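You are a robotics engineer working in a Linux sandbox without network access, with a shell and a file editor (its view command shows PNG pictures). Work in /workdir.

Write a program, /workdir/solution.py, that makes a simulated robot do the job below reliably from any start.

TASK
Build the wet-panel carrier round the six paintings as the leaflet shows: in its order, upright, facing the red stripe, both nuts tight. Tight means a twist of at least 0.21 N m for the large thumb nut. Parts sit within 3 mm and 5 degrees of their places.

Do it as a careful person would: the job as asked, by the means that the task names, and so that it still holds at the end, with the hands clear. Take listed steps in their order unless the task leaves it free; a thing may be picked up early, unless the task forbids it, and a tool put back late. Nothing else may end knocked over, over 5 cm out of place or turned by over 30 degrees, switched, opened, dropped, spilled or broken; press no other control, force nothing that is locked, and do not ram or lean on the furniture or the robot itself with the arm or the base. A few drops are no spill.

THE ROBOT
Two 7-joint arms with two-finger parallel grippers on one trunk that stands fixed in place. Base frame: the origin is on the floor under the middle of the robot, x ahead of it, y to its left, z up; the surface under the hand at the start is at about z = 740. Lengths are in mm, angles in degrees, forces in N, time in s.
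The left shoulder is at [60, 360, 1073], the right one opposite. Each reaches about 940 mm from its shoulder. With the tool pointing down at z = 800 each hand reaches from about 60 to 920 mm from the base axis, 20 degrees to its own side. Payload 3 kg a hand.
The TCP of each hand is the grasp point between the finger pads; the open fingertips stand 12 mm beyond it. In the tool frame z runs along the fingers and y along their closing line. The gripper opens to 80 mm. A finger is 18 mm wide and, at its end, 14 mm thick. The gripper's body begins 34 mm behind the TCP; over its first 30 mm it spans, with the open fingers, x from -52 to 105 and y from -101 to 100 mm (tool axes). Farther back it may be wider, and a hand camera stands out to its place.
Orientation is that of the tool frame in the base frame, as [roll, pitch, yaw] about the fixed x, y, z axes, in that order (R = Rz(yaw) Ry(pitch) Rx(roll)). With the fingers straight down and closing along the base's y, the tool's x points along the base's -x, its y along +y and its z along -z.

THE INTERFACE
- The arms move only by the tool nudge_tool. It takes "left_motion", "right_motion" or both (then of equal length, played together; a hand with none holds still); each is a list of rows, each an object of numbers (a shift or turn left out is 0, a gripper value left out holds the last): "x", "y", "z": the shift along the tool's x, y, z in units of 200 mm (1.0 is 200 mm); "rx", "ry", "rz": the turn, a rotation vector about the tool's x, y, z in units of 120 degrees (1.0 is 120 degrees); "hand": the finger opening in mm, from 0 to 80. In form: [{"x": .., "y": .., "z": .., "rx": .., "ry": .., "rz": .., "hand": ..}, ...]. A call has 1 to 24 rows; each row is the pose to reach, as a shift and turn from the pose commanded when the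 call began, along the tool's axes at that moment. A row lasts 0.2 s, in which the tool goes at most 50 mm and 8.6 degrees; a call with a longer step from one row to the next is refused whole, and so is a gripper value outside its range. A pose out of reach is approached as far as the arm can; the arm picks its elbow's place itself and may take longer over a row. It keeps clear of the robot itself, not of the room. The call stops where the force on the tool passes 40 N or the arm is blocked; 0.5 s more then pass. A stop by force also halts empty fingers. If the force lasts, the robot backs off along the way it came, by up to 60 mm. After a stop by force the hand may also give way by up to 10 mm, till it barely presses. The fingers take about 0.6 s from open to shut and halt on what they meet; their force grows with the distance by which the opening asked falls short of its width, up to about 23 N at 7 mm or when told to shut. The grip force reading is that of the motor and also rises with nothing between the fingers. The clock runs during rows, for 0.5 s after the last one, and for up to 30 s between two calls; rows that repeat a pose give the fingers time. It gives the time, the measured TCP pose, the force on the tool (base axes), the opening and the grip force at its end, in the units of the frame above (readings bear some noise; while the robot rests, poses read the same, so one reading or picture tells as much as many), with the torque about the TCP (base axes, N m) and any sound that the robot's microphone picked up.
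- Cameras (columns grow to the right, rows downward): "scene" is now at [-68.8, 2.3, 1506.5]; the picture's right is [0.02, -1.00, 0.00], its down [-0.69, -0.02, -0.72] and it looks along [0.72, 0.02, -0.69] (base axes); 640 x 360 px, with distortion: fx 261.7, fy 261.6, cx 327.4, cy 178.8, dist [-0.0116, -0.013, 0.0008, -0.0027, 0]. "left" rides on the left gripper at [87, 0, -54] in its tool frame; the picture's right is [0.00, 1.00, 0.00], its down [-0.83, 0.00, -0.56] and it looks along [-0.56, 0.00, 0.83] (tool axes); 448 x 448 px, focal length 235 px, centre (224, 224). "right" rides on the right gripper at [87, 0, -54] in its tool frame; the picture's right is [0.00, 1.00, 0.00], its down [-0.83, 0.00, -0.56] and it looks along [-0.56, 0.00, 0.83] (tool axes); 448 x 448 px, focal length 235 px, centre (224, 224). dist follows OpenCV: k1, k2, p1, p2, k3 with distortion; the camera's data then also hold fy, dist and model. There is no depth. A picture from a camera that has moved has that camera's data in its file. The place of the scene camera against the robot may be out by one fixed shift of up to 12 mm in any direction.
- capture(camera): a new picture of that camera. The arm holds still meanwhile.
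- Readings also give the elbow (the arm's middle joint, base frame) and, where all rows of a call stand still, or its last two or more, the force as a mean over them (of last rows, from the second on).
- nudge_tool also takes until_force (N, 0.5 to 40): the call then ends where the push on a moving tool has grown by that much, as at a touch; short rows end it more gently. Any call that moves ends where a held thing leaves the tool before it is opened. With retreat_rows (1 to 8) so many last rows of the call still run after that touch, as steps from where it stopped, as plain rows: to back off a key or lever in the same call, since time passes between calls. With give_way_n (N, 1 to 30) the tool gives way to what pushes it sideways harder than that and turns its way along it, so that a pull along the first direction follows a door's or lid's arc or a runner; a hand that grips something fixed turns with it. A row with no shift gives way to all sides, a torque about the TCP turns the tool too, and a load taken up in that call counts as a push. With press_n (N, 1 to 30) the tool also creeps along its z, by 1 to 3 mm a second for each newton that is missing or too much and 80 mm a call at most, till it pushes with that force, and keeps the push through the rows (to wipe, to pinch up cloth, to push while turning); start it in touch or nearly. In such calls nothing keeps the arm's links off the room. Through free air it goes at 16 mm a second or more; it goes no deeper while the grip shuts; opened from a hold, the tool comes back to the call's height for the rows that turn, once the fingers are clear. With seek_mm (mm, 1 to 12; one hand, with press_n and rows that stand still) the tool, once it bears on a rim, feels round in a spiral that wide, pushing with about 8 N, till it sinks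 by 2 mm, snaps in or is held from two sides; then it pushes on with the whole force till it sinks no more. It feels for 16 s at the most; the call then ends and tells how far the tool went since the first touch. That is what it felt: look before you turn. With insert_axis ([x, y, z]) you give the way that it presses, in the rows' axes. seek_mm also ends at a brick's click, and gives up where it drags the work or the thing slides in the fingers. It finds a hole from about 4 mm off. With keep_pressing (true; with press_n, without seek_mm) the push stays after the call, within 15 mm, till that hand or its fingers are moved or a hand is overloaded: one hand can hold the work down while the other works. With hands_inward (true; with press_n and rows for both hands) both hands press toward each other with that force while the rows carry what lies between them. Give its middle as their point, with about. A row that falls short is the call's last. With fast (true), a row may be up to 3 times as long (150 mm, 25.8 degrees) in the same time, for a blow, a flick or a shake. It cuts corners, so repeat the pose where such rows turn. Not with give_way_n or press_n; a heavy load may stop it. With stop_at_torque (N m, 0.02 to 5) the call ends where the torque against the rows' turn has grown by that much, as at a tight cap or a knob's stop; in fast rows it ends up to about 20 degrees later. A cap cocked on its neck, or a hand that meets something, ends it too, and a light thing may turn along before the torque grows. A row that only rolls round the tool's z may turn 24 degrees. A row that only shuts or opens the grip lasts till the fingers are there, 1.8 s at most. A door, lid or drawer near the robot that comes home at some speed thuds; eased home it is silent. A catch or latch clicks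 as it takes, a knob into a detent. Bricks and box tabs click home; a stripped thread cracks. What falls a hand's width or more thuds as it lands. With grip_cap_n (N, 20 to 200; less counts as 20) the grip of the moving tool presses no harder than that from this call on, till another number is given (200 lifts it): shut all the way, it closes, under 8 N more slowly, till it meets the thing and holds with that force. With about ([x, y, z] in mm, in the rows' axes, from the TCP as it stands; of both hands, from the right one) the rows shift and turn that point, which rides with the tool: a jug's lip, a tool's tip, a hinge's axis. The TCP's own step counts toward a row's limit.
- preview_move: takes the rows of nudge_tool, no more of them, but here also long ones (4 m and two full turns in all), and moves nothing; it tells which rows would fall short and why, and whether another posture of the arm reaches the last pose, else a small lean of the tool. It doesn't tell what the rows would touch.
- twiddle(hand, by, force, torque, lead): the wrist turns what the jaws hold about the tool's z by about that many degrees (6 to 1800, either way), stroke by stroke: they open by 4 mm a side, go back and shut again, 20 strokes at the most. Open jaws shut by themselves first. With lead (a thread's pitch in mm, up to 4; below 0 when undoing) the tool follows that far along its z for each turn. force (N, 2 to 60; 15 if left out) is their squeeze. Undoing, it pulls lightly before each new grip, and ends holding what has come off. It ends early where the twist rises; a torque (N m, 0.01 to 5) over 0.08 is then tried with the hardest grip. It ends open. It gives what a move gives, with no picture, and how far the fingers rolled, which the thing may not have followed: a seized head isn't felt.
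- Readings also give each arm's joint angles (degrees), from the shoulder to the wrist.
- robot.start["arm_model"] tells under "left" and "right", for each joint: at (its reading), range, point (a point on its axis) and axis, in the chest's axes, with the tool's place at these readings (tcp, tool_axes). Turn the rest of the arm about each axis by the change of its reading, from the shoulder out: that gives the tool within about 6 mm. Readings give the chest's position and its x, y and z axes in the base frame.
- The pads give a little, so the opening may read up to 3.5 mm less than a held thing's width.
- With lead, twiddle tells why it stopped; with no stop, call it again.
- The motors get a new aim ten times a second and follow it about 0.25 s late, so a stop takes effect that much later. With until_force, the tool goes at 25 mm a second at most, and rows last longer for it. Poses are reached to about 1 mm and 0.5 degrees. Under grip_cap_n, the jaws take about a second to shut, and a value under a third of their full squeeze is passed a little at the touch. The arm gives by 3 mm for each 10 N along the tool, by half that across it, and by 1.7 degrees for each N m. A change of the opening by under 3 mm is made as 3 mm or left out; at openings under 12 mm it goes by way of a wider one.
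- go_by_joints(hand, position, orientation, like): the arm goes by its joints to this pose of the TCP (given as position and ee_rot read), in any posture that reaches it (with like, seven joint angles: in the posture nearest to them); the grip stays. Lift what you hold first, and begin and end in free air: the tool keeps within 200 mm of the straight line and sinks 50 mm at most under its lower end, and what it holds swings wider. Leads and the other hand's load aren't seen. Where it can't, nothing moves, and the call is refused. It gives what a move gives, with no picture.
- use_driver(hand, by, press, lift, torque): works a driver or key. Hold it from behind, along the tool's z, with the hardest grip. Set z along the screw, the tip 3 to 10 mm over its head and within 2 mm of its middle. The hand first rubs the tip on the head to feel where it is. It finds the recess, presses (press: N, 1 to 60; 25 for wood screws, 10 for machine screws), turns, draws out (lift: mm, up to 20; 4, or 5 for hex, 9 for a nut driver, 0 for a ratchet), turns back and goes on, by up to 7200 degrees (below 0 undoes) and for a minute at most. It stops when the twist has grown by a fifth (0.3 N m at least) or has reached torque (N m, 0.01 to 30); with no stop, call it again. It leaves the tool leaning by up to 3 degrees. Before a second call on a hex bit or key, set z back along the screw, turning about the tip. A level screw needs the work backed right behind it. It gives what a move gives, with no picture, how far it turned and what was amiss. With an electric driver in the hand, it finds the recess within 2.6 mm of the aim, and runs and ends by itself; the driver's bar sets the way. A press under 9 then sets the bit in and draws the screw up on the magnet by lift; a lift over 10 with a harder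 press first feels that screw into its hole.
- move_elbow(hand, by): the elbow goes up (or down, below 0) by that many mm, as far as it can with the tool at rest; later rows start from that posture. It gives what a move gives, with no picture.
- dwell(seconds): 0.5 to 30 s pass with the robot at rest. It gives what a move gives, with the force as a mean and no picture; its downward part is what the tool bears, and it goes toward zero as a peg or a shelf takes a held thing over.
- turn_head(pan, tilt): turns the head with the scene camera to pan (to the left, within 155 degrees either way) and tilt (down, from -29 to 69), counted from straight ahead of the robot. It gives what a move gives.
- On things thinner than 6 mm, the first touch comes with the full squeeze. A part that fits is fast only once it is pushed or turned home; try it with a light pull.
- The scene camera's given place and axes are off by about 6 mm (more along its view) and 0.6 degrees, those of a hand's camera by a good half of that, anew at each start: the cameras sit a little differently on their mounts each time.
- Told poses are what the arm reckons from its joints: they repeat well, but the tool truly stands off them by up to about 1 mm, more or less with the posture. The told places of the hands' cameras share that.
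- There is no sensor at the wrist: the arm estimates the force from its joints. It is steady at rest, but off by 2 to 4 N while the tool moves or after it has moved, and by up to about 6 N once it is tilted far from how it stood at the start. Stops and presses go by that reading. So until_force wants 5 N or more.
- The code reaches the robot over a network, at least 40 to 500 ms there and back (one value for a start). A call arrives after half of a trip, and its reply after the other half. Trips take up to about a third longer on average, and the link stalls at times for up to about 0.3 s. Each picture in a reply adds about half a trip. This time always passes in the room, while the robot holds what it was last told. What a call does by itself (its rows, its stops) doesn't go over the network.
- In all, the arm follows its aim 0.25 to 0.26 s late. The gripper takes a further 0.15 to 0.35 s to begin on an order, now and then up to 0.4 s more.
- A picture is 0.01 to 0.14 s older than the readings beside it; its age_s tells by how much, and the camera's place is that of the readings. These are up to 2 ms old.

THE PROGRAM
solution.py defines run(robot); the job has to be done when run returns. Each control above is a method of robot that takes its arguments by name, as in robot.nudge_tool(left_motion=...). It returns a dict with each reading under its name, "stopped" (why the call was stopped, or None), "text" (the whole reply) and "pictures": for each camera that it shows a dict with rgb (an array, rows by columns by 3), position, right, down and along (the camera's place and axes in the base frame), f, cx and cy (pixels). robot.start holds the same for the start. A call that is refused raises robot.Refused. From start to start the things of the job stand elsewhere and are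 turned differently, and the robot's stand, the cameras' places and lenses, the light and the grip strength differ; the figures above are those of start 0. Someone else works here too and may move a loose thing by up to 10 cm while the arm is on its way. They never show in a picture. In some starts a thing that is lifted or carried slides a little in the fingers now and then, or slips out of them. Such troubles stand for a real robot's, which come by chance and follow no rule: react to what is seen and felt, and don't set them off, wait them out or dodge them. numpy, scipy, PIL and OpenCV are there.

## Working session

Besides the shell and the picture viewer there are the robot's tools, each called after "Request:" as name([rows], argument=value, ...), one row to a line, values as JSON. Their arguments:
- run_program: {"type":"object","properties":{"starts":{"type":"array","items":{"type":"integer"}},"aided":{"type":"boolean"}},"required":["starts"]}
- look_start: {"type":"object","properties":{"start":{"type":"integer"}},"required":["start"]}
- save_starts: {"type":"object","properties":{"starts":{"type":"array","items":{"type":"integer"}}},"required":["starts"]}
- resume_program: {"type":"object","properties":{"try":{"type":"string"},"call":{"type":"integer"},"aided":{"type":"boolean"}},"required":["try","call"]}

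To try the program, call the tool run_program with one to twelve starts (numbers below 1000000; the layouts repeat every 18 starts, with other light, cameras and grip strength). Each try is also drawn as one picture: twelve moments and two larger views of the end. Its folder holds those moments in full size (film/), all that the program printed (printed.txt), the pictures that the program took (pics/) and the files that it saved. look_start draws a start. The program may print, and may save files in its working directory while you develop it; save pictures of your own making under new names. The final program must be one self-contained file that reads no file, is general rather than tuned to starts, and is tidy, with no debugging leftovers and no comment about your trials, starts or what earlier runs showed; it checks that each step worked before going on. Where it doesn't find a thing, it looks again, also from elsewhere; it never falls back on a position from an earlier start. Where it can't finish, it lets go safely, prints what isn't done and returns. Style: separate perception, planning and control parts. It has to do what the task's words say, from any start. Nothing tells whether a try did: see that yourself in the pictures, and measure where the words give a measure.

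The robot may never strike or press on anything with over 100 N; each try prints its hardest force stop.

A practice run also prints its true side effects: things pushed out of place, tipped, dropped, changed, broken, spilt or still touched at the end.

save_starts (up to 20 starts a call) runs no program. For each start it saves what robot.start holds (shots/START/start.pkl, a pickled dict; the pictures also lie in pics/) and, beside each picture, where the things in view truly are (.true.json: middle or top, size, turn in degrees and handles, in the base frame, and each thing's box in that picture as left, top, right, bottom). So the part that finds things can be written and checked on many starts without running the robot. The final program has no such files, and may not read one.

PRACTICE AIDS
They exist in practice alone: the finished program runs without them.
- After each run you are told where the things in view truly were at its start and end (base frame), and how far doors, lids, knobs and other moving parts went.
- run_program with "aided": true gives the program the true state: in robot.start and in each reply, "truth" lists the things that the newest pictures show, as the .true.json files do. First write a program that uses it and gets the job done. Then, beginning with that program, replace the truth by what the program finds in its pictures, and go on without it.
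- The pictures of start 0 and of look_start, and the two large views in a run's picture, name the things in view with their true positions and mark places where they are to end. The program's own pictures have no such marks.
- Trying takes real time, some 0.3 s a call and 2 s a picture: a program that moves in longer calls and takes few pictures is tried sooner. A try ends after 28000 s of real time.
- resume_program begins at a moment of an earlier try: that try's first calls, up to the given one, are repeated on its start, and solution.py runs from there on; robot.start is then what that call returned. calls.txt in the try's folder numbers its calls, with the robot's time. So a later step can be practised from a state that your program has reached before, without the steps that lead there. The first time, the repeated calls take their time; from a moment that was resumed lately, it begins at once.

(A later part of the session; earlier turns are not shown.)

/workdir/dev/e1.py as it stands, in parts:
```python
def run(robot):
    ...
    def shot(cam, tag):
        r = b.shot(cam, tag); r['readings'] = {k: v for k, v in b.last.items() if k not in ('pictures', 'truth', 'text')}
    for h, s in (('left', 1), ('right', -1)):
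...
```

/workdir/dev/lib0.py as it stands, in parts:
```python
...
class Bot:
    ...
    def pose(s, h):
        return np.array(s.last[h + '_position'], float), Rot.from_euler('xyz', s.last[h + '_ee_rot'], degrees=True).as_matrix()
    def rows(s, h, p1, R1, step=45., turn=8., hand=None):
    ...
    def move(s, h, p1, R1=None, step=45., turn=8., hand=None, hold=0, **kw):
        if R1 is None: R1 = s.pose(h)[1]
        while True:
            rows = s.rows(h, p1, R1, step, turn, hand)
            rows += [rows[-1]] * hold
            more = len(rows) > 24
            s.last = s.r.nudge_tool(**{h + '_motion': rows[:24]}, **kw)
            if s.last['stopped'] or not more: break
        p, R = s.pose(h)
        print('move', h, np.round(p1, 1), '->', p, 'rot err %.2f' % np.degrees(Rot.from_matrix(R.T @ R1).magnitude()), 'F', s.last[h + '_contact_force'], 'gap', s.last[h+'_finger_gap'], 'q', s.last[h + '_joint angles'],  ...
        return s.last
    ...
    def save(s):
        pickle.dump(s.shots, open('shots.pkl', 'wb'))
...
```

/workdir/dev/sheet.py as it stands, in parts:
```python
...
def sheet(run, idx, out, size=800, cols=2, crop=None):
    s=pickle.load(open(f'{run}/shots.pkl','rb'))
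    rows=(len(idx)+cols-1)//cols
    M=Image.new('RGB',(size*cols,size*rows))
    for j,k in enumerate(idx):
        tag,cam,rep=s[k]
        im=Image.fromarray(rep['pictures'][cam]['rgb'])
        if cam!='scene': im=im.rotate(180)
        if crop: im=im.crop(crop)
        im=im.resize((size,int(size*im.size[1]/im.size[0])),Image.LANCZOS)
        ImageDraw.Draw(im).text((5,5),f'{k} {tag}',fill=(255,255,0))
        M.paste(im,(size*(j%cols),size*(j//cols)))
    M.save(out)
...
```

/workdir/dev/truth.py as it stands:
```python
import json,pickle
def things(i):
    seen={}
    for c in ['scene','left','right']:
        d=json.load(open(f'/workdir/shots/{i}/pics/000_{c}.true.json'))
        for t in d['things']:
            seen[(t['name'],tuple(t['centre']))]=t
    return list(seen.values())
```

Request:
run_program(starts=[3], aided=true)

```text
start 3: the program ran to its end; ended at 42 s after 32 calls; force stops 0; side effects: none; picture: runs/009_start3/film.png
truly, at the start (base frame, mm): carrier floor middle [631.0, 11.0, 816.0], turned 9.0 degrees; grooved end wall middle [589.0, 406.0, 805.0], turned -77.0 degrees; plywood guard middle [553.0, 224.0, 763.0], turned -81.0 degrees; grooved end wall middle [513.0, -439.0, 805.0], turned 66.0 degrees; plywood guard middle [567.0, -238.0, 763.0], turned -81.0 degrees; landscape painting middle [666.0, -222.0, 795.0], turned -81.0 degrees; landscape painting middle [593.0, 230.0, 795.0], turned -81.0 degrees; landscape painting middle [725.0, -213.0, 795.0], turned -81.0 degrees; landscape painting middle [712.0, 248.0, 795.0], turned -81.0 degrees; landscape painting middle [607.0, -232.0, 795.0], turned -81.0 degrees; landscape painting middle [652.0, 239.0, 795.0], turned -81.0 degrees; clamping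 bar middle [433.0, -4.0, 746.0], turned -92.0 degrees; carrying handle middle [471.0, 300.0, 767.0], turned 88.0 degrees; large thumb nut middle [508.0, -143.0, 747.0], turned 0.0 degrees; large thumb nut middle [629.0, -510.0, 747.0], turned 38.0 degrees; slotted drying block middle [633.0, 236.0, 750.0], turned -81.0 degrees
truly, at the end (base frame, mm): carrier floor middle [631.0, 11.0, 816.0], turned 9.0 degrees; grooved end wall middle [589.0, 406.0, 805.0], turned -77.0 degrees; plywood guard middle [553.0, 224.0, 763.0], turned -81.0 degrees; grooved end wall middle [513.0, -439.0, 805.0], turned 66.0 degrees; plywood guard middle [567.0, -238.0, 763.0], turned -81.0 degrees; landscape painting middle [666.0, -222.0, 795.0], turned -81.0 degrees; landscape painting middle [593.0, 230.0, 795.0], turned -81.0 degrees; landscape painting middle [725.0, -213.0, 795.0], turned -81.0 degrees; landscape painting middle [712.0, 248.0, 795.0], turned -81.0 degrees; landscape painting middle [607.0, -232.0, 795.0], turned -81.0 degrees; landscape painting middle [652.0, 239.0, 795.0], turned -81.0 degrees; clamping bar middle [433.0, -4.0, 746.0], turned -92.0 degrees; carrying handle middle [471.0, 300.0, 767.0], turned 88.0 degrees; large thumb nut middle [508.0, -143.0, 747.0], turned 0.0 degrees; large thumb nut middle [629.0, -510.0, 747.0], turned 38.0 degrees; mortised block middle [513.0, -439.0, 748.0], turned -114.0 degrees
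3.0, -36.0, -27.0, 145.0, -16.6, 68.8, -29.2] None [] t 8.0
shot 0 scene scene
move left [ 480  570 1100] -> [ 481.5  569.9 1101. ] rot err 0.23 F [-1.1, 0.8, 1.5] gap 80.0 q [-3.3, -10.1, -19.9, 123.3, -9.0, 75.0, -29.7] None [] t 10.6
shot 1 survey left
move left [ 620  470 1100] -> [ 618.7  471.6 1099.8] rot err 0.22 F [0.2, -0.4, 0.5] gap 80.0 q [1.9, 16.0, -13.7, 91.1, -0.5, 92.8, -11.8] None [] t 12.8
shot 2 survey left
move left [ 600  380 1080] -> [ 600.9  379.  1078.7] rot err 0.36 F [-0.7, 0.9, 0.2] gap 80.0 q [6.2, 0.7, -5.3, 116.0, -10.3, 67.4, -64.5] None [] t 16.1
shot 3 survey left
move left [ 620  180 1100] -> [ 619.1  179.5 1100.7] rot err 0.34 F [0.6, -0.8, 1.0] gap 80.0 q [17.6, 19.1, 1.9, 85.9, -4.0, 94.7, -10.4] None [] t 18.1
shot 4 survey left
move left [ 470  180 1100] -> [ 469.8  181.1 1099.6] rot err 0.14 F [0.2, 1.0, -0.6] gap 80.0 q [18.7, -13.0, 3.2, 127.1, 4.5, 75.1, 20.2] None [] t 19.7
shot 5 survey left
move left [ 600  180 1080] -> [ 600.   179.  1080.4] rot err 0.23 F [-2.3, 0.9, 0.4] gap 80.0 q [14.1, 4.8, 1.7, 110.9, 10.2, 67.3, 71.6] None [] t 22.2
shot 6 survey left
move left [ 330  620 1100] -> [ 332.6  620.7 1098.5] rot err 0.28 F [-1.4, -0.1, -0.9] gap 80.0 q [-2.4, -39.6, -35.7, 144.5, -23.1, 70.7, -23.6] None [] t 26.0
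move right [ 480 -470 1100] -> [ 479.4 -469.6 1099.6] rot err 0.21 F [-0.4, 2.1, -1.3] gap 80.0 q [0.7, -15.9, -12.6, 129.6, -7.3, 75.4, -18.5] None [] t 28.4
shot 7 survey right
move right [ 620 -370 1100] -> [ 618.8 -369.1 1100.1] rot err 0.31 F [-1.9, 0.7, -0.9] gap 80.0 q [5.4, 14.2, -7.1, 93.1, 1.2, 93.0, -2.2] None [] t 29.9
shot 8 survey right
move right [ 600 -280 1080] -> [ 601.  -280.4 1080.7] rot err 0.31 F [-0.5, 0.8, -1.7] gap 80.0 q [9.8, 2.4, 1.4, 113.3, -9.4, 69.8, -55.3] None [] t 32.3
shot 9 survey right
move right [ 620  -80 1100] -> [ 620.2  -80.2 1099.5] rot err 0.43 F [-0.6, 1.4, -1.7] gap 80.0 q [22.3, 28.1, 6.2, 72.6, -3.2, 99.4, -1.3] None [] t 34.4
shot 10 survey right
move right [ 470  -80 1100] -> [ 470.4  -80.7 1100. ] rot err 0.29 F [-0.6, 1.4, -1.3] gap 80.0 q [24.5, -5.2, 7.6, 118.7, 5.9, 74.9, 30.1] None [] t 35.9
shot 11 survey right
move right [ 600  -80 1080] -> [ 600.7  -79.8 1080.3] rot err 0.43 F [-0.7, 0.4, -0.4] gap 80.0 q [21.3, 10.8, 3.5, 103.2, 10.5, 67.4, 80.4] None [] t 38.2
shot 12 survey right
move right [ 330 -620 1100] -> [ 329.6 -620.2 1100.4] rot err 0.60 F [-0.4, 0.6, -1.4] gap 80.0 q [0.4, -41.9, -37.9, 144.6, -25.6, 72.0, -21.9] None [] t 41.7
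```

```bash
cd /workdir; mkdir -p src; cat > src/a_model.py <<'E'
"""Builds the wet-panel carrier round its six paintings, as the leaflet shows.

Parts of the program:
  models      the shapes of the parts and of the hand
  perception  finds the parts in pictures and fits their poses to the edges seen
  planning    reach, clearance and the choice of grips and of the place to work at
  control     arm and gripper moves
  the job     the leaflet's steps, each one checked before the next begins

Lengths are in mm and angles in degrees, unless a name or a comment says otherwise.
"""
import itertools

import cv2
import numpy as np
from scipy.ndimage import gaussian_filter1d, map_coordinates
from scipy.optimize import linear_sum_assignment
from scipy.spatial import cKDTree
from scipy.spatial.transform import Rotation

# =====================================================================================
# Models
# =====================================================================================

X, Y, Z = np.eye(3)
HANDS = ("left", "right")
TABLE = 740.0


def unit(v):
    return v / np.linalg.norm(v, axis=-1, keepdims=True)


def wrap(angle, period=360.0):
    return (angle + period / 2) % period - period / 2


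def frame(x=0.0, y=0.0, z=0.0, yaw=0.0, pitch=0.0, roll=0.0):
    pose = np.eye(4)
    pose[:3, :3] = Rotation.from_euler("xyz", [roll, pitch, yaw], degrees=True).as_matrix()
    pose[:3, 3] = x, y, z
    return pose


def from_twist(twist):
    """Pose from a shift and a rotation vector (degrees)."""
    pose = np.eye(4)
    pose[:3, :3] = Rotation.from_rotvec(twist[3:], degrees=True).as_matrix()
    pose[:3, 3] = twist[:3]
    return pose


def to_twist(pose):
    return np.r_[pose[:3, 3], Rotation.from_matrix(pose[:3, :3]).as_rotvec(degrees=True)]


def inverse(pose):
    back = np.eye(4)
    back[:3, :3] = pose[:3, :3].T
    back[:3, 3] = -pose[:3, :3].T @ pose[:3, 3]
    return back


def apply(pose, points):
    return np.asarray(points, float) @ pose[:3, :3].T + pose[:3, 3]


def yaw_of(pose):
    return np.degrees(np.arctan2(pose[1, 0], pose[0, 0]))


def tilt_of(pose):
    """Angle between a part's own upward axis and the vertical."""
    return np.degrees(np.arccos(np.clip(pose[2, 2], -1, 1)))


def raised(pose, height):
    return frame(z=height) @ pose


class Shape:
    """A part as solid boxes, which hide things, and short pieces of edge, which show in pictures.

    A piece has a middle, a direction, a length, the way to its darker side if that is
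    known, and a radius if it is the axis of a round bar, of which the outline shows.
    """

    PIECE = 11.0

    def __init__(self):
        self.boxes = np.zeros((0, 2, 3))
        self.pieces = np.zeros((0, 11))

    def solid(self, low, high):
        self.boxes = np.concatenate([self.boxes, [np.sort([low, high], axis=0)]])
        return self

    def edge(self, start, end, dark=(0, 0, 0), radius=0.0):
        start, end = np.array(start, float), np.array(end, float)
        length = np.linalg.norm(end - start)
        count = int(np.ceil(length / self.PIECE))
        rows = [np.r_[start + (end - start) * (i + 0.5) / count, (end - start) / length, length / count, dark, radius]
                for i in range(count)]
        self.pieces = np.vstack([self.pieces, rows])
        return self

    def outline(self, corners, dark_inside=False):
        corners = np.array(corners, float)
        for start, end in zip(corners, np.roll(corners, -1, axis=0)):
            self.edge(start, end, unit(corners.mean(0) - (start + end) / 2) * dark_inside)
        return self

    def rectangle(self, x0, x1, y0, y1, z, dark_inside=False):
        return self.outline([(x0, y0, z), (x1, y0, z), (x1, y1, z), (x0, y1, z)], dark_inside)

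    def circle(self, x, y, z, radius, count, dark_inside=False):
        angles = np.arange(count) * 2 * np.pi / count
        reach = radius * (1 + 1 / np.cos(np.pi / count)) / 2
        return self.outline([(x + reach * np.cos(a), y + reach * np.sin(a), z) for a in angles], dark_inside)

    def block(self, x0, x1, y0, y1, z0, z1):
        self.solid((x0, y0, z0), (x1, y1, z1))
        self.rectangle(x0, x1, y0, y1, z0).rectangle(x0, x1, y0, y1, z1)
        for x, y in itertools.product((x0, x1), (y0, y1)):
            self.edge((x, y, z0), (x, y, z1))
        return self

    def round_bar(self, start, end, radius):
        return self.edge(start, end, radius=radius).edge(start, end, radius=-radius)

    @property
    def bounds(self):
        return self.boxes[:, 0].min(0), self.boxes[:, 1].max(0)


# Each part has its origin in the middle of the face that it stands on. The floor's stripe and the
# painted side of a panel look along -y, the grooves of a wall along +x.
FLOOR_TOP = 16.0
ROD_X, ROD_TOP = 102.0, 153.0
MORTISE_X = 77.0
WALL_X = 77.0
WALL_HEIGHT, TENON = 108.0, 9.0
GROOVE_Y = 63.0 - 18.0 * np.arange(8)
GROOVE_WIDTH, GROOVE_DEPTH = 5.6, 6.0
PAINTING_HEIGHT, GUARD_HEIGHT = 100.0, 36.0
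BAR_HEIGHT, PLATE_HEIGHT, HANDLE_HEIGHT, NUT_HEIGHT = 12.0, 5.0, 55.0, 14.0
GRIP_RADIUS = 7.0
STAND_HEIGHT = 16.0
SLOT_Y, SLOT_FLOOR = (-80.0, -40.0, 20.0, 80.0), 5.0


def floor_shape():
    shape = Shape().block(-116, 116, -83, 83, 0, FLOOR_TOP)
    for side in (-1, 1):
        shape.rectangle(side * MORTISE_X - 4.3, side * MORTISE_X + 4.3, -50.5, 50.5, FLOOR_TOP, dark_inside=True)
        shape.solid((side * ROD_X - 2.1, -2.1, FLOOR_TOP), (side * ROD_X + 2.1, 2.1, ROD_TOP))
        shape.round_bar((side * ROD_X, 0, FLOOR_TOP), (side * ROD_X, 0, ROD_TOP - 2), 3.0)
    return shape.edge((-60, -74, FLOOR_TOP), (60, -74, FLOOR_TOP), dark=-Y)


def wall_shape():
    root = 8 - GROOVE_DEPTH
    shape = Shape().solid((-8, -76, 0), (root, 76, WALL_HEIGHT)).block(-4, 4, -50, 50, -TENON, 0)
    limits = np.r_[-76, np.sort(np.r_[GROOVE_Y - GROOVE_WIDTH / 2, GROOVE_Y + GROOVE_WIDTH / 2]), 76]
    for z in (0, WALL_HEIGHT):
        shape.edge((-8, -76, z), (-8, 76, z)).edge((-8, -76, z), (8, -76, z)).edge((-8, 76, z), (8, 76, z))
    for y in (-76, 76):
        shape.edge((-8, y, 0), (-8, y, WALL_HEIGHT))
    for y0, y1 in limits.reshape(-1, 2):
        shape.solid((root, y0, 0), (8, y1, WALL_HEIGHT))
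        shape.edge((8, y0, 0), (8, y1, 0)).edge((8, y0, WALL_HEIGHT), (8, y1, WALL_HEIGHT))
        for y, outward in ((y0, -Y), (y1, Y)):
            shape.edge((8, y, 0), (8, y, WALL_HEIGHT))
            if abs(y) < 76:
                shape.edge((root, y, WALL_HEIGHT), (8, y, WALL_HEIGHT), dark=outward)
    for y in GROOVE_Y:
        shape.edge((root, y - GROOVE_WIDTH / 2, WALL_HEIGHT), (root, y + GROOVE_WIDTH / 2, WALL_HEIGHT), dark=X)
    return shape


def bar_shape():
    shape = Shape().block(-116, 116, -24, 24, 0, BAR_HEIGHT)
    for side in (-1, 1):
        shape.circle(side * ROD_X, 0, BAR_HEIGHT, 3.5, 8, dark_inside=True)
    return shape


def handle_shape():
    shape = Shape().block(-116, 116, -13, 13, 0, PLATE_HEIGHT)
    axis = HANDLE_HEIGHT - GRIP_RADIUS
    shape.round_bar((-34, 0, axis), (34, 0, axis), GRIP_RADIUS).solid((-50, -4.9, axis - 4.9), (50, 4.9, axis + 4.9))
    for side in (-1, 1):
        shape.circle(side * ROD_X, 0, PLATE_HEIGHT, 3.5, 8)
        shape.solid((side * 44, -6, PLATE_HEIGHT), (side * 57, 6, axis))
    return shape


def nut_shape():
    shape = Shape().solid((-12.8, -5.3, 0), (12.8, 5.3, NUT_HEIGHT)).solid((-5.3, -12.8, 0), (5.3, 12.8, NUT_HEIGHT))
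    shape.solid((-9.8, -9.8, 0), (9.8, 9.8, NUT_HEIGHT))
    shape.circle(0, 0, NUT_HEIGHT, 3.0, 8, dark_inside=True).circle(0, 0, NUT_HEIGHT, 13.8, 16).circle(0, 0, 0, 13.8, 16)
    return shape.round_bar((0, 0, 2), (0, 0, NUT_HEIGHT - 2), 14.0)


SHAPES = {
    "floor": floor_shape(),
    "wall": wall_shape(),
    "guard": Shape().block(-75, 75, -2, 2, 0, GUARD_HEIGHT),
    "painting": Shape().block(-75, 75, -2, 2, 0, PAINTING_HEIGHT),
    "bar": bar_shape(),
    "handle": handle_shape(),
    "nut": nut_shape(),
    "stand": Shape().block(-22, 22, -65, 65, 0, STAND_HEIGHT),
    "rack": Shape().block(-60, 60, -95, 95, 0, 20),
}

# The hand camera in the tool frame: picture's right, picture's down, line of sight, place.
CAMERA_MOUNT = np.array([[0, -0.8274, -0.5616, 86.6], [1, 0, 0, 0], [0, -0.5616, 0.8274, -53.6], [0, 0, 0, 1]])


def finger_boxes(gap):
    """The two fingers in the tool frame: pads, sloping shanks and roots."""
    boxes = []
    for side in (-1, 1):
        for half, inner, outer, top, bottom in ((9.5, 0, 15, -10, 12), (11, 5, 27, -22, -8), (14, 8, 39, -46, -20)):
            boxes.append(np.sort([(-half, side * (gap / 2 + inner), top), (half, side * (gap / 2 + outer), bottom)], 0))
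    return np.array(boxes)


PALM_BOXES = np.array([[(-33, -102, -115), (33, 102, -40)]], float)


class Part:
    """A thing on the table: its pose counts from its parent, which is another part, a hand's name or None."""

    def __init__(self, kind, pose, parent=None, name=None):
        self.kind, self.shape, self.pose, self.parent = kind, SHAPES[kind], pose, parent
        self.name = name or kind

    def world(self, tools=None):
        """Pose in the base frame; tools gives the poses of the hands by name."""
        if self.parent is None:
            return self.pose
        if isinstance(self.parent, Part):
            return self.parent.world(tools) @ self.pose
        return tools[self.parent] @ self.pose

    def attach(self, parent, tools=None):
        """Let the part ride with another parent from now on, where it is."""
        pose = self.world(tools)
        self.parent, self.pose = parent, np.eye(4)
        self.pose = inverse(self.world(tools)) @ pose

    def rides_on(self, other):
        return self is other or (isinstance(self.parent, Part) and self.parent.rides_on(other))
E
cat > src/b_vision.py <<'E'


# =====================================================================================
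# Perception: fitting poses to edges
# =====================================================================================

class Camera:
    """What has been learnt about how a camera sits on its mount, as a pose in its told frame."""

    def __init__(self, name):
        self.name, self.pose = name, np.eye(4)


class View:
    """One picture, with the state of both hands at its time."""

    def __init__(self, camera, picture, tools, gaps):
        self.camera, self.tools, self.gaps = camera, dict(tools), dict(gaps)
        self.focal = np.array([picture["f"], picture.get("fy", picture["f"])], float)
        self.centre = np.array([picture["cx"], picture["cy"]], float) - 0.5
        rgb = np.asarray(picture["rgb"])
        if "dist" in picture:
            matrix = np.array([[self.focal[0], 0, self.centre[0]], [0, self.focal[1], self.centre[1]], [0, 0, 1]])
            rgb = cv2.undistort(rgb, matrix, np.asarray(picture["dist"], float))
        self.rgb = rgb.astype(np.float32)
        self.size = np.array(rgb.shape[1::-1])
        self.told = camera_pose(picture)
        self.pose = np.eye(4)
        self.free = np.ones(rgb.shape[:2], bool)
        if camera.name in HANDS:
            self.tools[camera.name] = self.told @ inverse(CAMERA_MOUNT)
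            self._mask_fingers()

    @property
    def eye(self):
        """The camera's pose: as told, with the mount's correction and this picture's own."""
        return self.told @ self.camera.pose @ self.pose

    def project(self, points, eye=None):
        local = apply(inverse(self.eye if eye is None else eye), points)
        depth = np.maximum(local[..., 2], 1.0)
        return local[..., :2] / depth[..., None] * self.focal + self.centre, depth

    def shows(self, pixels, margin=3):
        inside = ((pixels >= margin) & (pixels < self.size - 1 - margin)).all(-1)
        index = np.where(inside[..., None], np.round(pixels), 0).astype(int)
        return inside & self.free[index[..., 1], index[..., 0]]

    def sample(self, pixels, image=None):
        flat = np.asarray(pixels, np.float32).reshape(len(pixels), -1, 2)
        values = cv2.remap(self.rgb if image is None else image, flat[..., 0], flat[..., 1], cv2.INTER_LINEAR,
                           borderMode=cv2.BORDER_REPLICATE)
        return values.reshape(pixels.shape[:-1] + values.shape[2:])

    def _mask_fingers(self):
        mask = np.zeros(self.free.shape, np.uint8)
        for box in finger_boxes(self.gaps[self.camera.name]):
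            pixels, _ = self.project(box_corners(box), CAMERA_MOUNT @ self.camera.pose)
            cv2.fillConvexPoly(mask, cv2.convexHull(np.round(pixels).astype(np.int32)), 1)
        mask[-40:] = 1
        self.free = cv2.dilate(mask, np.ones((7, 7), np.uint8)) == 0


def camera_pose(picture):
    pose = np.eye(4)
    pose[:3, :3] = Rotation.from_matrix(np.column_stack([picture[k] for k in ("right", "down", "along")])).as_matrix()
    pose[:3, 3] = picture["position"]
    return pose


def box_corners(box):
    return np.array(list(itertools.product(*box.T)))


def hidden(points, view, parts):
    """Which of the points lie behind a part or behind the other hand."""
    solids = [(part.world(view.tools), part.shape.boxes) for part in parts]
    solids += [(view.tools[hand], np.concatenate([finger_boxes(view.gaps[hand]), PALM_BOXES]))
               for hand in HANDS if hand != view.camera.name]
    blocked = np.zeros(len(points), bool)
    for pose, boxes in solids:
        back = inverse(pose)
        start = apply(back, points)
        ray = apply(back, view.eye[:3, 3]) - start
        ray[np.abs(ray) < 1e-6] = 1e-6
        hull = np.array([[boxes[:, 0].min(0), boxes[:, 1].max(0)]])
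        near = np.flatnonzero(crosses(start, ray, hull) & ~blocked)
        blocked[near] = crosses(start[near], ray[near], boxes + [[0.15], [-0.15]])
    return blocked


def crosses(start, ray, boxes):
    ends = (boxes[None] - start[:, None, None]) / ray[:, None, None]
    enter, leave = ends.min(2).max(2), ends.max(2).min(2)
    return ((enter < leave) & (leave > 0) & (enter < 1)).any(1)


class Edges:
    """The pieces of edge that a view should show, and the contrast found across each of them."""

    STEP = 0.5

    def __init__(self, view, parts, scene, reach):
        self.view, self.parts = view, parts
        eye = view.eye[:3, 3]
        columns = []
        for index, part in enumerate(parts):
            pose, pieces = part.world(view.tools), part.shape.pieces
            middle, along = apply(pose, pieces[:, :3]), pieces[:, 3:6] @ pose[:3, :3].T
            middle += pieces[:, 10:] * unit(np.cross(along, eye - middle) + 1e-9)
            columns.append(np.c_[middle, along * pieces[:, 6:7], pieces[:, 7:10] @ pose[:3, :3].T,
                                 apply(inverse(pose), middle), np.full(len(pieces), index)])
        table = np.vstack(columns)
        pixel, depth = view.project(table[:, :3])
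        span = view.project(table[:, :3] + table[:, 3:6] / 2)[0] - view.project(table[:, :3] - table[:, 3:6] / 2)[0]
        length = np.linalg.norm(span, axis=1)
        keep = np.flatnonzero((depth > 25) & (length > 1.5) & view.shows(pixel - span * 0.4) & view.shows(pixel + span * 0.4))
        for shift in (-0.3, 0.3):
            keep = keep[~hidden(table[keep, :3] + shift * table[keep, 3:6], view, scene)]
        table, self.pixel, span, length = table[keep], pixel[keep], span[keep], length[keep]
        self.local, self.owner = table[:, 9:12], table[:, 12].astype(int)
        self.normal = span[:, ::-1] * [1, -1] / length[:, None]
        self.offsets = np.arange(-reach, reach + 0.1, self.STEP)
        self.weight = np.minimum(length / 8, 1.0)
        self.contrast = np.zeros((len(keep), len(self.offsets)))
        if len(keep):
            self.weight *= np.where(self._crowded(), 0.15, 1.0)
            darker = ((view.project(table[:, :3] + table[:, 6:9])[0] - self.pixel) * self.normal).sum(1)
            self.contrast = self._contrast(span, np.sign(np.round(darker, 2)))

    def _crowded(self):
        """Pieces that run so close beside another that the two blur into one."""
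        first, second = cKDTree(self.pixel).query_pairs(9.0, output_type="ndarray").T
        across = np.abs(((self.pixel[first] - self.pixel[second]) * self.normal[first]).sum(1))
        close = (np.abs((self.normal[first] * self.normal[second]).sum(1)) > 0.95) & (across < 2.6) & (across > 0.15)
        crowded = np.zeros(len(self.pixel), bool)
        crowded[first[close]] = crowded[second[close]] = True
        return crowded

    def _contrast(self, span, darker):
        offsets = np.arange(self.offsets[0] - 2.5, self.offsets[-1] + 2.6, self.STEP)
        grid = (self.pixel[:, None, None] + offsets[None, :, None, None] * self.normal[:, None, None]
                + np.linspace(-0.38, 0.38, 7)[None, None, :, None] * span[:, None, None])
        profile = self.view.sample(grid).mean(2)
        slope = gaussian_filter1d(profile, 0.6 / self.STEP, axis=1, order=1)[:, 5:-5] / self.STEP
        light, warm, green = np.moveaxis(slope @ OPPONENT, -1, 0)
        contrast = np.sqrt(light ** 2 + warm ** 2 + green ** 2)
        contrast *= np.where(light * darker[:, None] > 0, 0.2, 1.0)
        return contrast * np.sqrt(150 / (profile.mean((1, 2))[:, None] + 25))

    def misfit(self):
        """Where the pieces are now expected, as offsets from where they were looked for, and in the room."""
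        points = np.zeros_like(self.local)
        for index, part in enumerate(self.parts):
            mine = self.owner == index
            points[mine] = apply(part.world(self.view.tools), self.local[mine])
        return ((self.view.project(points)[0] - self.pixel) * self.normal).sum(1), points

    def jacobian(self, points, item):
        """Change of those offsets with a twist of a part, a camera's mount or a view."""
        view, eye = self.view, self.view.eye
        local = apply(inverse(eye), points)
        scaled = self.normal * view.focal / local[:, 2:]
        gradient = np.c_[scaled, -(scaled * local[:, :2]).sum(1) / local[:, 2]] @ eye[:3, :3].T
        if isinstance(item, Part):
            pose = item.world(view.tools)
            gradient *= np.array([part.rides_on(item) for part in self.parts])[self.owner][:, None]
        else:
            pose = eye
            gradient *= -float(item is view or item is view.camera)
        return np.c_[gradient @ pose[:3, :3], np.radians(np.cross(points - pose[:3, 3], gradient)) @ pose[:3, :3]]

    def nearest(self, expected, tolerance):
        """Offset and sureness of the edge in the picture that best answers each piece."""
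        contrast = self.contrast
        peak = (contrast[:, 1:-1] >= contrast[:, :-2]) & (contrast[:, 1:-1] > contrast[:, 2:])
        closeness = np.exp(-0.5 * ((self.offsets[1:-1] - expected[:, None]) / tolerance) ** 2)
        best = np.argmax(peak * np.sqrt(contrast[:, 1:-1]) * sureness(contrast[:, 1:-1]) * closeness, axis=1) + 1
        rows = np.arange(len(best))
        before, at, after = (contrast[rows, best + k] for k in (-1, 0, 1))
        fine = np.clip(0.5 * (after - before) / np.maximum(2 * at - before - after, 1e-6), -0.5, 0.5)
        return self.offsets[best] + fine * self.STEP, sureness(at) * peak[rows, best - 1]


OPPONENT = np.array([[0.33, 0.8, 0.6], [0.34, 0.0, -1.2], [0.33, -0.8, 0.6]], np.float32)


def sureness(contrast):
    return contrast ** 2 / (contrast ** 2 + 25.0)


def moving_parts(scene, items):
    return [part for part in scene if any(part.rides_on(item) for item in items)]


def search(views, scene, part, spans, steps):
    """Moves the part to the best pose on a grid of twists in its own frame."""
    axes = [np.arange(-round(span / step), round(span / step) + 1) * step if span else [0.0]
            for span, step in zip(spans, steps)]
    twists = np.array(list(itertools.product(*axes)), np.float32)
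    total = np.zeros(len(twists))
    for view in views:
        probe = Edges(view, moving_parts(scene, [part]), scene, 1)
        if not len(probe.pixel):
            continue
        rates = np.abs(probe.jacobian(probe.misfit()[1], part))
        edges = Edges(view, probe.parts, scene, int(np.clip(np.percentile(rates @ spans, 90) + 2, 4, 45)))
        rates = edges.jacobian(edges.misfit()[1], part).astype(np.float32) / edges.STEP
        blur = max(np.median(np.abs(rates) @ (np.array(steps) * (np.array(spans) > 0))) * 0.25, 0.7)
        answer = gaussian_filter1d(sureness(edges.contrast / 1.5), blur, axis=1)
        answer = (answer - answer.mean(1, keepdims=True)) * edges.weight[:, None]
        answer[:, [0, -1]] = 0
        last = answer.shape[1] - 1
        for piece, rate in zip(answer, rates):
            total += piece[np.clip(twists @ rate + (last / 2 + 0.5), 0, last).astype(int)]
    part.pose = part.pose @ from_twist(twists[np.argmax(total - 1e-6 * np.abs(twists).sum(1))].astype(float))


def refine(views, scene, freedoms, steady=(), tolerances=(2.0, 1.0, 0.7)):
    """Fits poses to the edges. freedoms gives, for each part, camera or view, how far its six values may be off.

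    Parts in steady are taken as known and help to place the cameras.
    Returns the standard error left in each of those values.
    """
    items = list(freedoms)
    parts = moving_parts(scene, [item for item in items if isinstance(item, Part)] + list(steady))
    starts = [item.pose for item in items]
    spread = np.concatenate([freedoms[item] for item in items]).astype(float)
    loose = spread > 0
    prior = 1 / spread[loose] ** 2
    for tolerance in tolerances:
        all_edges = [Edges(view, parts, scene, int(2.5 * tolerance + 2)) for view in views]
        for _ in range(3):
            matrix = np.diag(prior)
            vector = -prior * np.concatenate([to_twist(inverse(s) @ i.pose) for s, i in zip(starts, items)])[loose]
            for edges in all_edges:
                if not len(edges.pixel):
                    continue
                expected, points = edges.misfit()
                found, sure = edges.nearest(expected, tolerance * 1.5)
                error = found - expected
                weight = edges.weight * sure / (1 + (error / (0.7 * tolerance)) ** 2) ** 2 / 0.5 ** 2
                rates = np.hstack([edges.jacobian(points, item) for item in items])[:, loose]
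                matrix += rates.T @ (rates * weight[:, None])
                vector += rates.T @ (weight * error)
            step = np.zeros(len(spread))
            step[loose] = np.linalg.solve(matrix, vector)
            for item, twist in zip(items, step.reshape(-1, 6)):
                item.pose = item.pose @ from_twist(twist)
    errors = np.zeros(len(spread))
    errors[loose] = np.sqrt(np.diag(np.linalg.inv(matrix)))
    return dict(zip(items, errors.reshape(-1, 6)))


def support(views, scene, part):
    """The share of a part's edges that the views bear out, and how many pieces of edge they should show."""
    agreed = expected = 0.0
    for view in views:
        edges = Edges(view, [part], scene, 3)
        if len(edges.pixel):
            found, sure = edges.nearest(np.zeros(len(edges.pixel)), 1.0)
            agreed += (edges.weight * np.minimum(1.4 * sure, 1) * np.exp(-0.5 * (found / 0.8) ** 2)).sum()
            expected += edges.weight.sum()
    return agreed / max(expected, 1.0), expected
E
cat > dev/h.py <<'E'
"""offline helpers"""
import pickle, glob, os, sys
import numpy as np
_src = ''.join(open(f).read() for f in sorted(glob.glob('/workdir/src/[a-z]_*.py')))
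exec(compile(_src, 'all', 'exec'), globals())
from PIL import Image, ImageDraw
np.set_printoptions(precision=2, suppress=True, linewidth=200)

def tool_from(rd, h):
    T = frame(*rd[h + '_position'], *rd[h + '_ee_rot'][::-1]); return T

def load_shots(run, cams=None):
    cams = cams or {n: Camera(n) for n in ('left', 'right', 'scene')}
    S = pickle.load(open(f'{run}/shots.pkl', 'rb')); V = []
    for tag, cam, rep in S:
        rd = rep.get('readings')
        tools = {h: tool_from(rd, h) if rd else frame(0, 0, 3000) for h in HANDS}
        gaps = {h: rd[h + '_finger_gap'] if rd else 80 for h in HANDS}
        v = View(cams[cam], rep['pictures'][cam], tools, gaps); v.tag = tag; v.truth = rep.get('truth'); V.append(v)
    return V, cams

def scene_from_truth(T):
    kinds = {'carrier floor': 'floor', 'grooved end wall': 'wall', 'plywood guard': 'guard', 'landscape painting': 'painting', 'clamping bar': 'bar', 'carrying handle': 'handle', 'large thumb nut': 'nut'}
    out = []; seen = set()
    for t in T:
        key = (t['name'], tuple(t['centre']))
        if t['name'] not in kinds or key in seen: continue
        seen.add(key); k = kinds[t['name']]
        z = t['foot_top_z'][0] + (TENON if k == 'wall' else 0)
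        p = Part(k, frame(t['centre'][0], t['centre'][1], z, t['yaw'])); out.append(p)
        if k == 'wall': out.append(Part('stand', frame(t['centre'][0], t['centre'][1], TABLE, t['yaw'])))
        if k == 'guard': out.append(Part('rack', p.pose @ frame(0, -SLOT_Y[0], -SLOT_FLOOR)))
    return out

def overlay(view, scene, parts=None, scale=2, crop=None, found=True):
    im = np.clip(view.rgb, 0, 255).astype(np.uint8).copy()
    edge = cv2.Canny((view.free * 255).astype(np.uint8), 50, 100) > 0
    im[edge] = (255, 0, 255)
    im = cv2.resize(im, None, fx=scale, fy=scale, interpolation=cv2.INTER_CUBIC)
    parts = scene if parts is None else parts
    if parts:
        e = Edges(view, parts, scene, 3)
        if len(e.pixel):
            f, s = e.nearest(np.zeros(len(e.pixel)), 1.0)
            for p, n, ff, ss, w in zip(e.pixel, e.normal, f, s, e.weight):
                t = np.array([n[1], -n[0]]) * 2.0
                ok = ss > 0.4 and abs(ff) < 0.9
                col = (0, 255, 0) if ok else (255, 0, 0) if ss > 0.4 else (0, 0, 255)
                if w <= 0.151: col = (0, 255, 255)
                a, b = ((p - t + .5) * scale - .5) * 16, ((p + t + .5) * scale - .5) * 16
                cv2.line(im, tuple(a.astype(int).tolist()), tuple(b.astype(int).tolist()), col, 1, cv2.LINE_AA, 4)
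    if view.camera.name != 'scene': im = im[::-1, ::-1]
    if crop: im = im[crop[1] * scale:crop[3] * scale, crop[0] * scale:crop[2] * scale]
    return np.ascontiguousarray(im)

def mosaic(ims, out, cols=2, labels=None):
    h = max(i.shape[0] for i in ims); w = max(i.shape[1] for i in ims)
    M = np.zeros((h * ((len(ims) + cols - 1) // cols), w * cols, 3), np.uint8)
    for j, i in enumerate(ims):
        i = np.ascontiguousarray(i)
        if labels: cv2.putText(i, str(labels[j]), (4, 14), cv2.FONT_HERSHEY_SIMPLEX, 0.5, (255, 255, 0), 1, cv2.LINE_AA)
        M[h * (j // cols):h * (j // cols) + i.shape[0], w * (j % cols):w * (j % cols) + i.shape[1]] = i
    Image.fromarray(M).save(out)

def desc(T):
    e = Rotation.from_matrix(T[:3, :3]).as_euler('xyz', degrees=True)
    return '(%.1f %.1f %.1f | yaw %.2f p %.2f r %.2f)' % (*T[:3, 3], e[2], e[1], e[0])
E
cd dev; cat > t1.py <<'E'
from h import *
import time
from truth import things
V,cams=load_shots('../runs/006_start16')
sc=scene_from_truth(things(16))
for s in range(18):
    st=pickle.load(open(f'../shots/{s}/start.pkl','rb'))
    if s<4: print(desc(inverse(tool_from(st,'right'))@camera_pose(st['pictures']['right'])), desc(inverse(tool_from(st,'left'))@camera_pose(st['pictures']['left'])))
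print(desc(CAMERA_MOUNT))
use=[V[i] for i in (0,1,2,3,4,7,8,9,10,11,12,13)]
t=time.time()
P=(3,3,0,0,0,2)
refine(use,sc,{cams['right']:(3,3,3,.4,.4,.4)},steady=sc,tolerances=(4,3,2))
print(to_twist(cams['right'].pose),time.time()-t)
fr={p:P for p in sc if p.kind!='handle'}; fr[cams['right']]=(3,3,3,.4,.4,.4)
fr.update({v:(.3,.3,.3,.03,.03,.03) for v in use})
use=[v for v in use]
err=refine(use,sc,fr)
print(to_twist(cams['right'].pose),err[cams['right']],time.time()-t)
for p in sc: print(p.kind,desc(p.pose),np.round(support(use,sc,p),2))
for v in use: print(to_twist(v.pose))
mosaic([overlay(V[i],sc) for i in (1,2,9,12)],'../tmp/a.png')
pickle.dump(([ (p.kind,p.pose) for p in sc],cams['right'].pose,[v.pose for v in V]),open('../tmp/fit16.pkl','wb'))
E
python3 t1.py
```

```text
(86.3 -0.4 -53.6 | yaw 90.03 p -0.03 r -34.13) (86.4 -0.2 -54.2 | yaw 90.00 p -0.04 r -34.17)
(86.4 0.5 -53.8 | yaw 89.96 p 0.08 r -34.27) (86.6 0.0 -54.0 | yaw 89.92 p 0.10 r -34.29)
(86.8 -0.5 -53.5 | yaw 90.04 p 0.05 r -34.28) (86.9 -0.2 -54.3 | yaw 90.02 p 0.04 r -34.27)
(87.0 0.1 -53.6 | yaw 90.08 p 0.01 r -34.20) (86.6 0.2 -54.4 | yaw 90.08 p 0.01 r -34.19)
(86.6 0.0 -53.6 | yaw 90.00 p 0.00 r -34.17)
[ 1.68 -2.46 -0.99 -0.22  0.09  0.  ] 0.797116756439209
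[ 0.9  -1.65 -1.23 -0.01  0.15  0.02] [0.15 0.14 0.11 0.02 0.02 0.03] 1.8561875820159912
floor (633.7 45.5 740.0 | yaw 60.60 p 0.00 r 0.00) [  0.77 789.16]
wall (661.6 487.1 756.0 | yaw -109.72 p 0.00 r 0.00) [ 0.95 62.55]
stand (661.8 488.2 740.0 | yaw -110.58 p 0.00 r 0.00) [0.72 9.72]
guard (442.7 288.9 745.0 | yaw -80.63 p 0.00 r 0.00) [ 0.92 21.17]
rack (521.9 302.4 740.0 | yaw -80.76 p 0.00 r 0.00) [ 0.78 79.75]
wall (573.0 -382.7 756.0 | yaw 102.01 p 0.00 r 0.00) [  0.78 682.21]
stand (573.1 -382.8 740.0 | yaw 102.01 p 0.00 r 0.00) [  0.82 159.98]
guard (482.6 -195.2 745.0 | yaw -91.24 p 0.00 r 0.00) [  0.88 160.  ]
rack (562.9 -196.9 740.0 | yaw -91.21 p 0.00 r 0.00) [  0.83 235.77]
painting (583.1 -197.2 745.0 | yaw -91.04 p 0.00 r 0.00) [  0.87 216.1 ]
painting (482.4 294.6 745.0 | yaw -80.34 p 0.00 r 0.00) [ 0.88 36.85]
painting (643.2 -198.3 745.0 | yaw -91.26 p 0.00 r 0.00) [  0.82 116.23]
painting (601.3 315.6 745.0 | yaw -80.80 p 0.00 r 0.00) [ 0.91 32.28]
painting (522.8 -196.1 745.0 | yaw -91.21 p 0.00 r 0.00) [  0.92 144.01]
painting (541.4 305.5 745.0 | yaw -80.65 p 0.00 r 0.00) [ 0.92 35.31]
bar (383.3 -154.9 740.0 | yaw -72.69 p 0.00 r 0.00) [  0.91 263.75]
handle (359.0 224.0 740.0 | yaw 75.00 p 0.00 r 0.00) [ 0.31 22.68]
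nut (421.3 -310.1 740.0 | yaw -120.86 p 0.00 r 0.00) [  0.57 126.23]
nut (536.3 -314.4 740.0 | yaw 86.97 p 0.00 r 0.00) [ 0.75 93.5 ]
[-0.4  -0.03 -0.19  0.01 -0.01 -0.01]
[-0.39  0.14 -0.1   0.01 -0.02 -0.  ]
[ 0.01  0.23 -0.1   0.   -0.01  0.03]
[-0.06  0.21 -0.1  -0.01  0.    0.01]
[-0.3  -0.26  0.12  0.   -0.02 -0.02]
[ 0.18 -0.54  0.27  0.02  0.   -0.  ]
[ 0.16 -0.28  0.22  0.02  0.01  0.02]
[ 0.01  0.07  0.06 -0.03 -0.   -0.04]
[ 0.17 -0.06  0.24 -0.    0.    0.01]
[ 0.29  0.18 -0.3  -0.01  0.02  0.03]
[ 0.33  0.07 -0.28 -0.01  0.02  0.  ]
[-0.01  0.29  0.15 -0.   -0.   -0.02]
```

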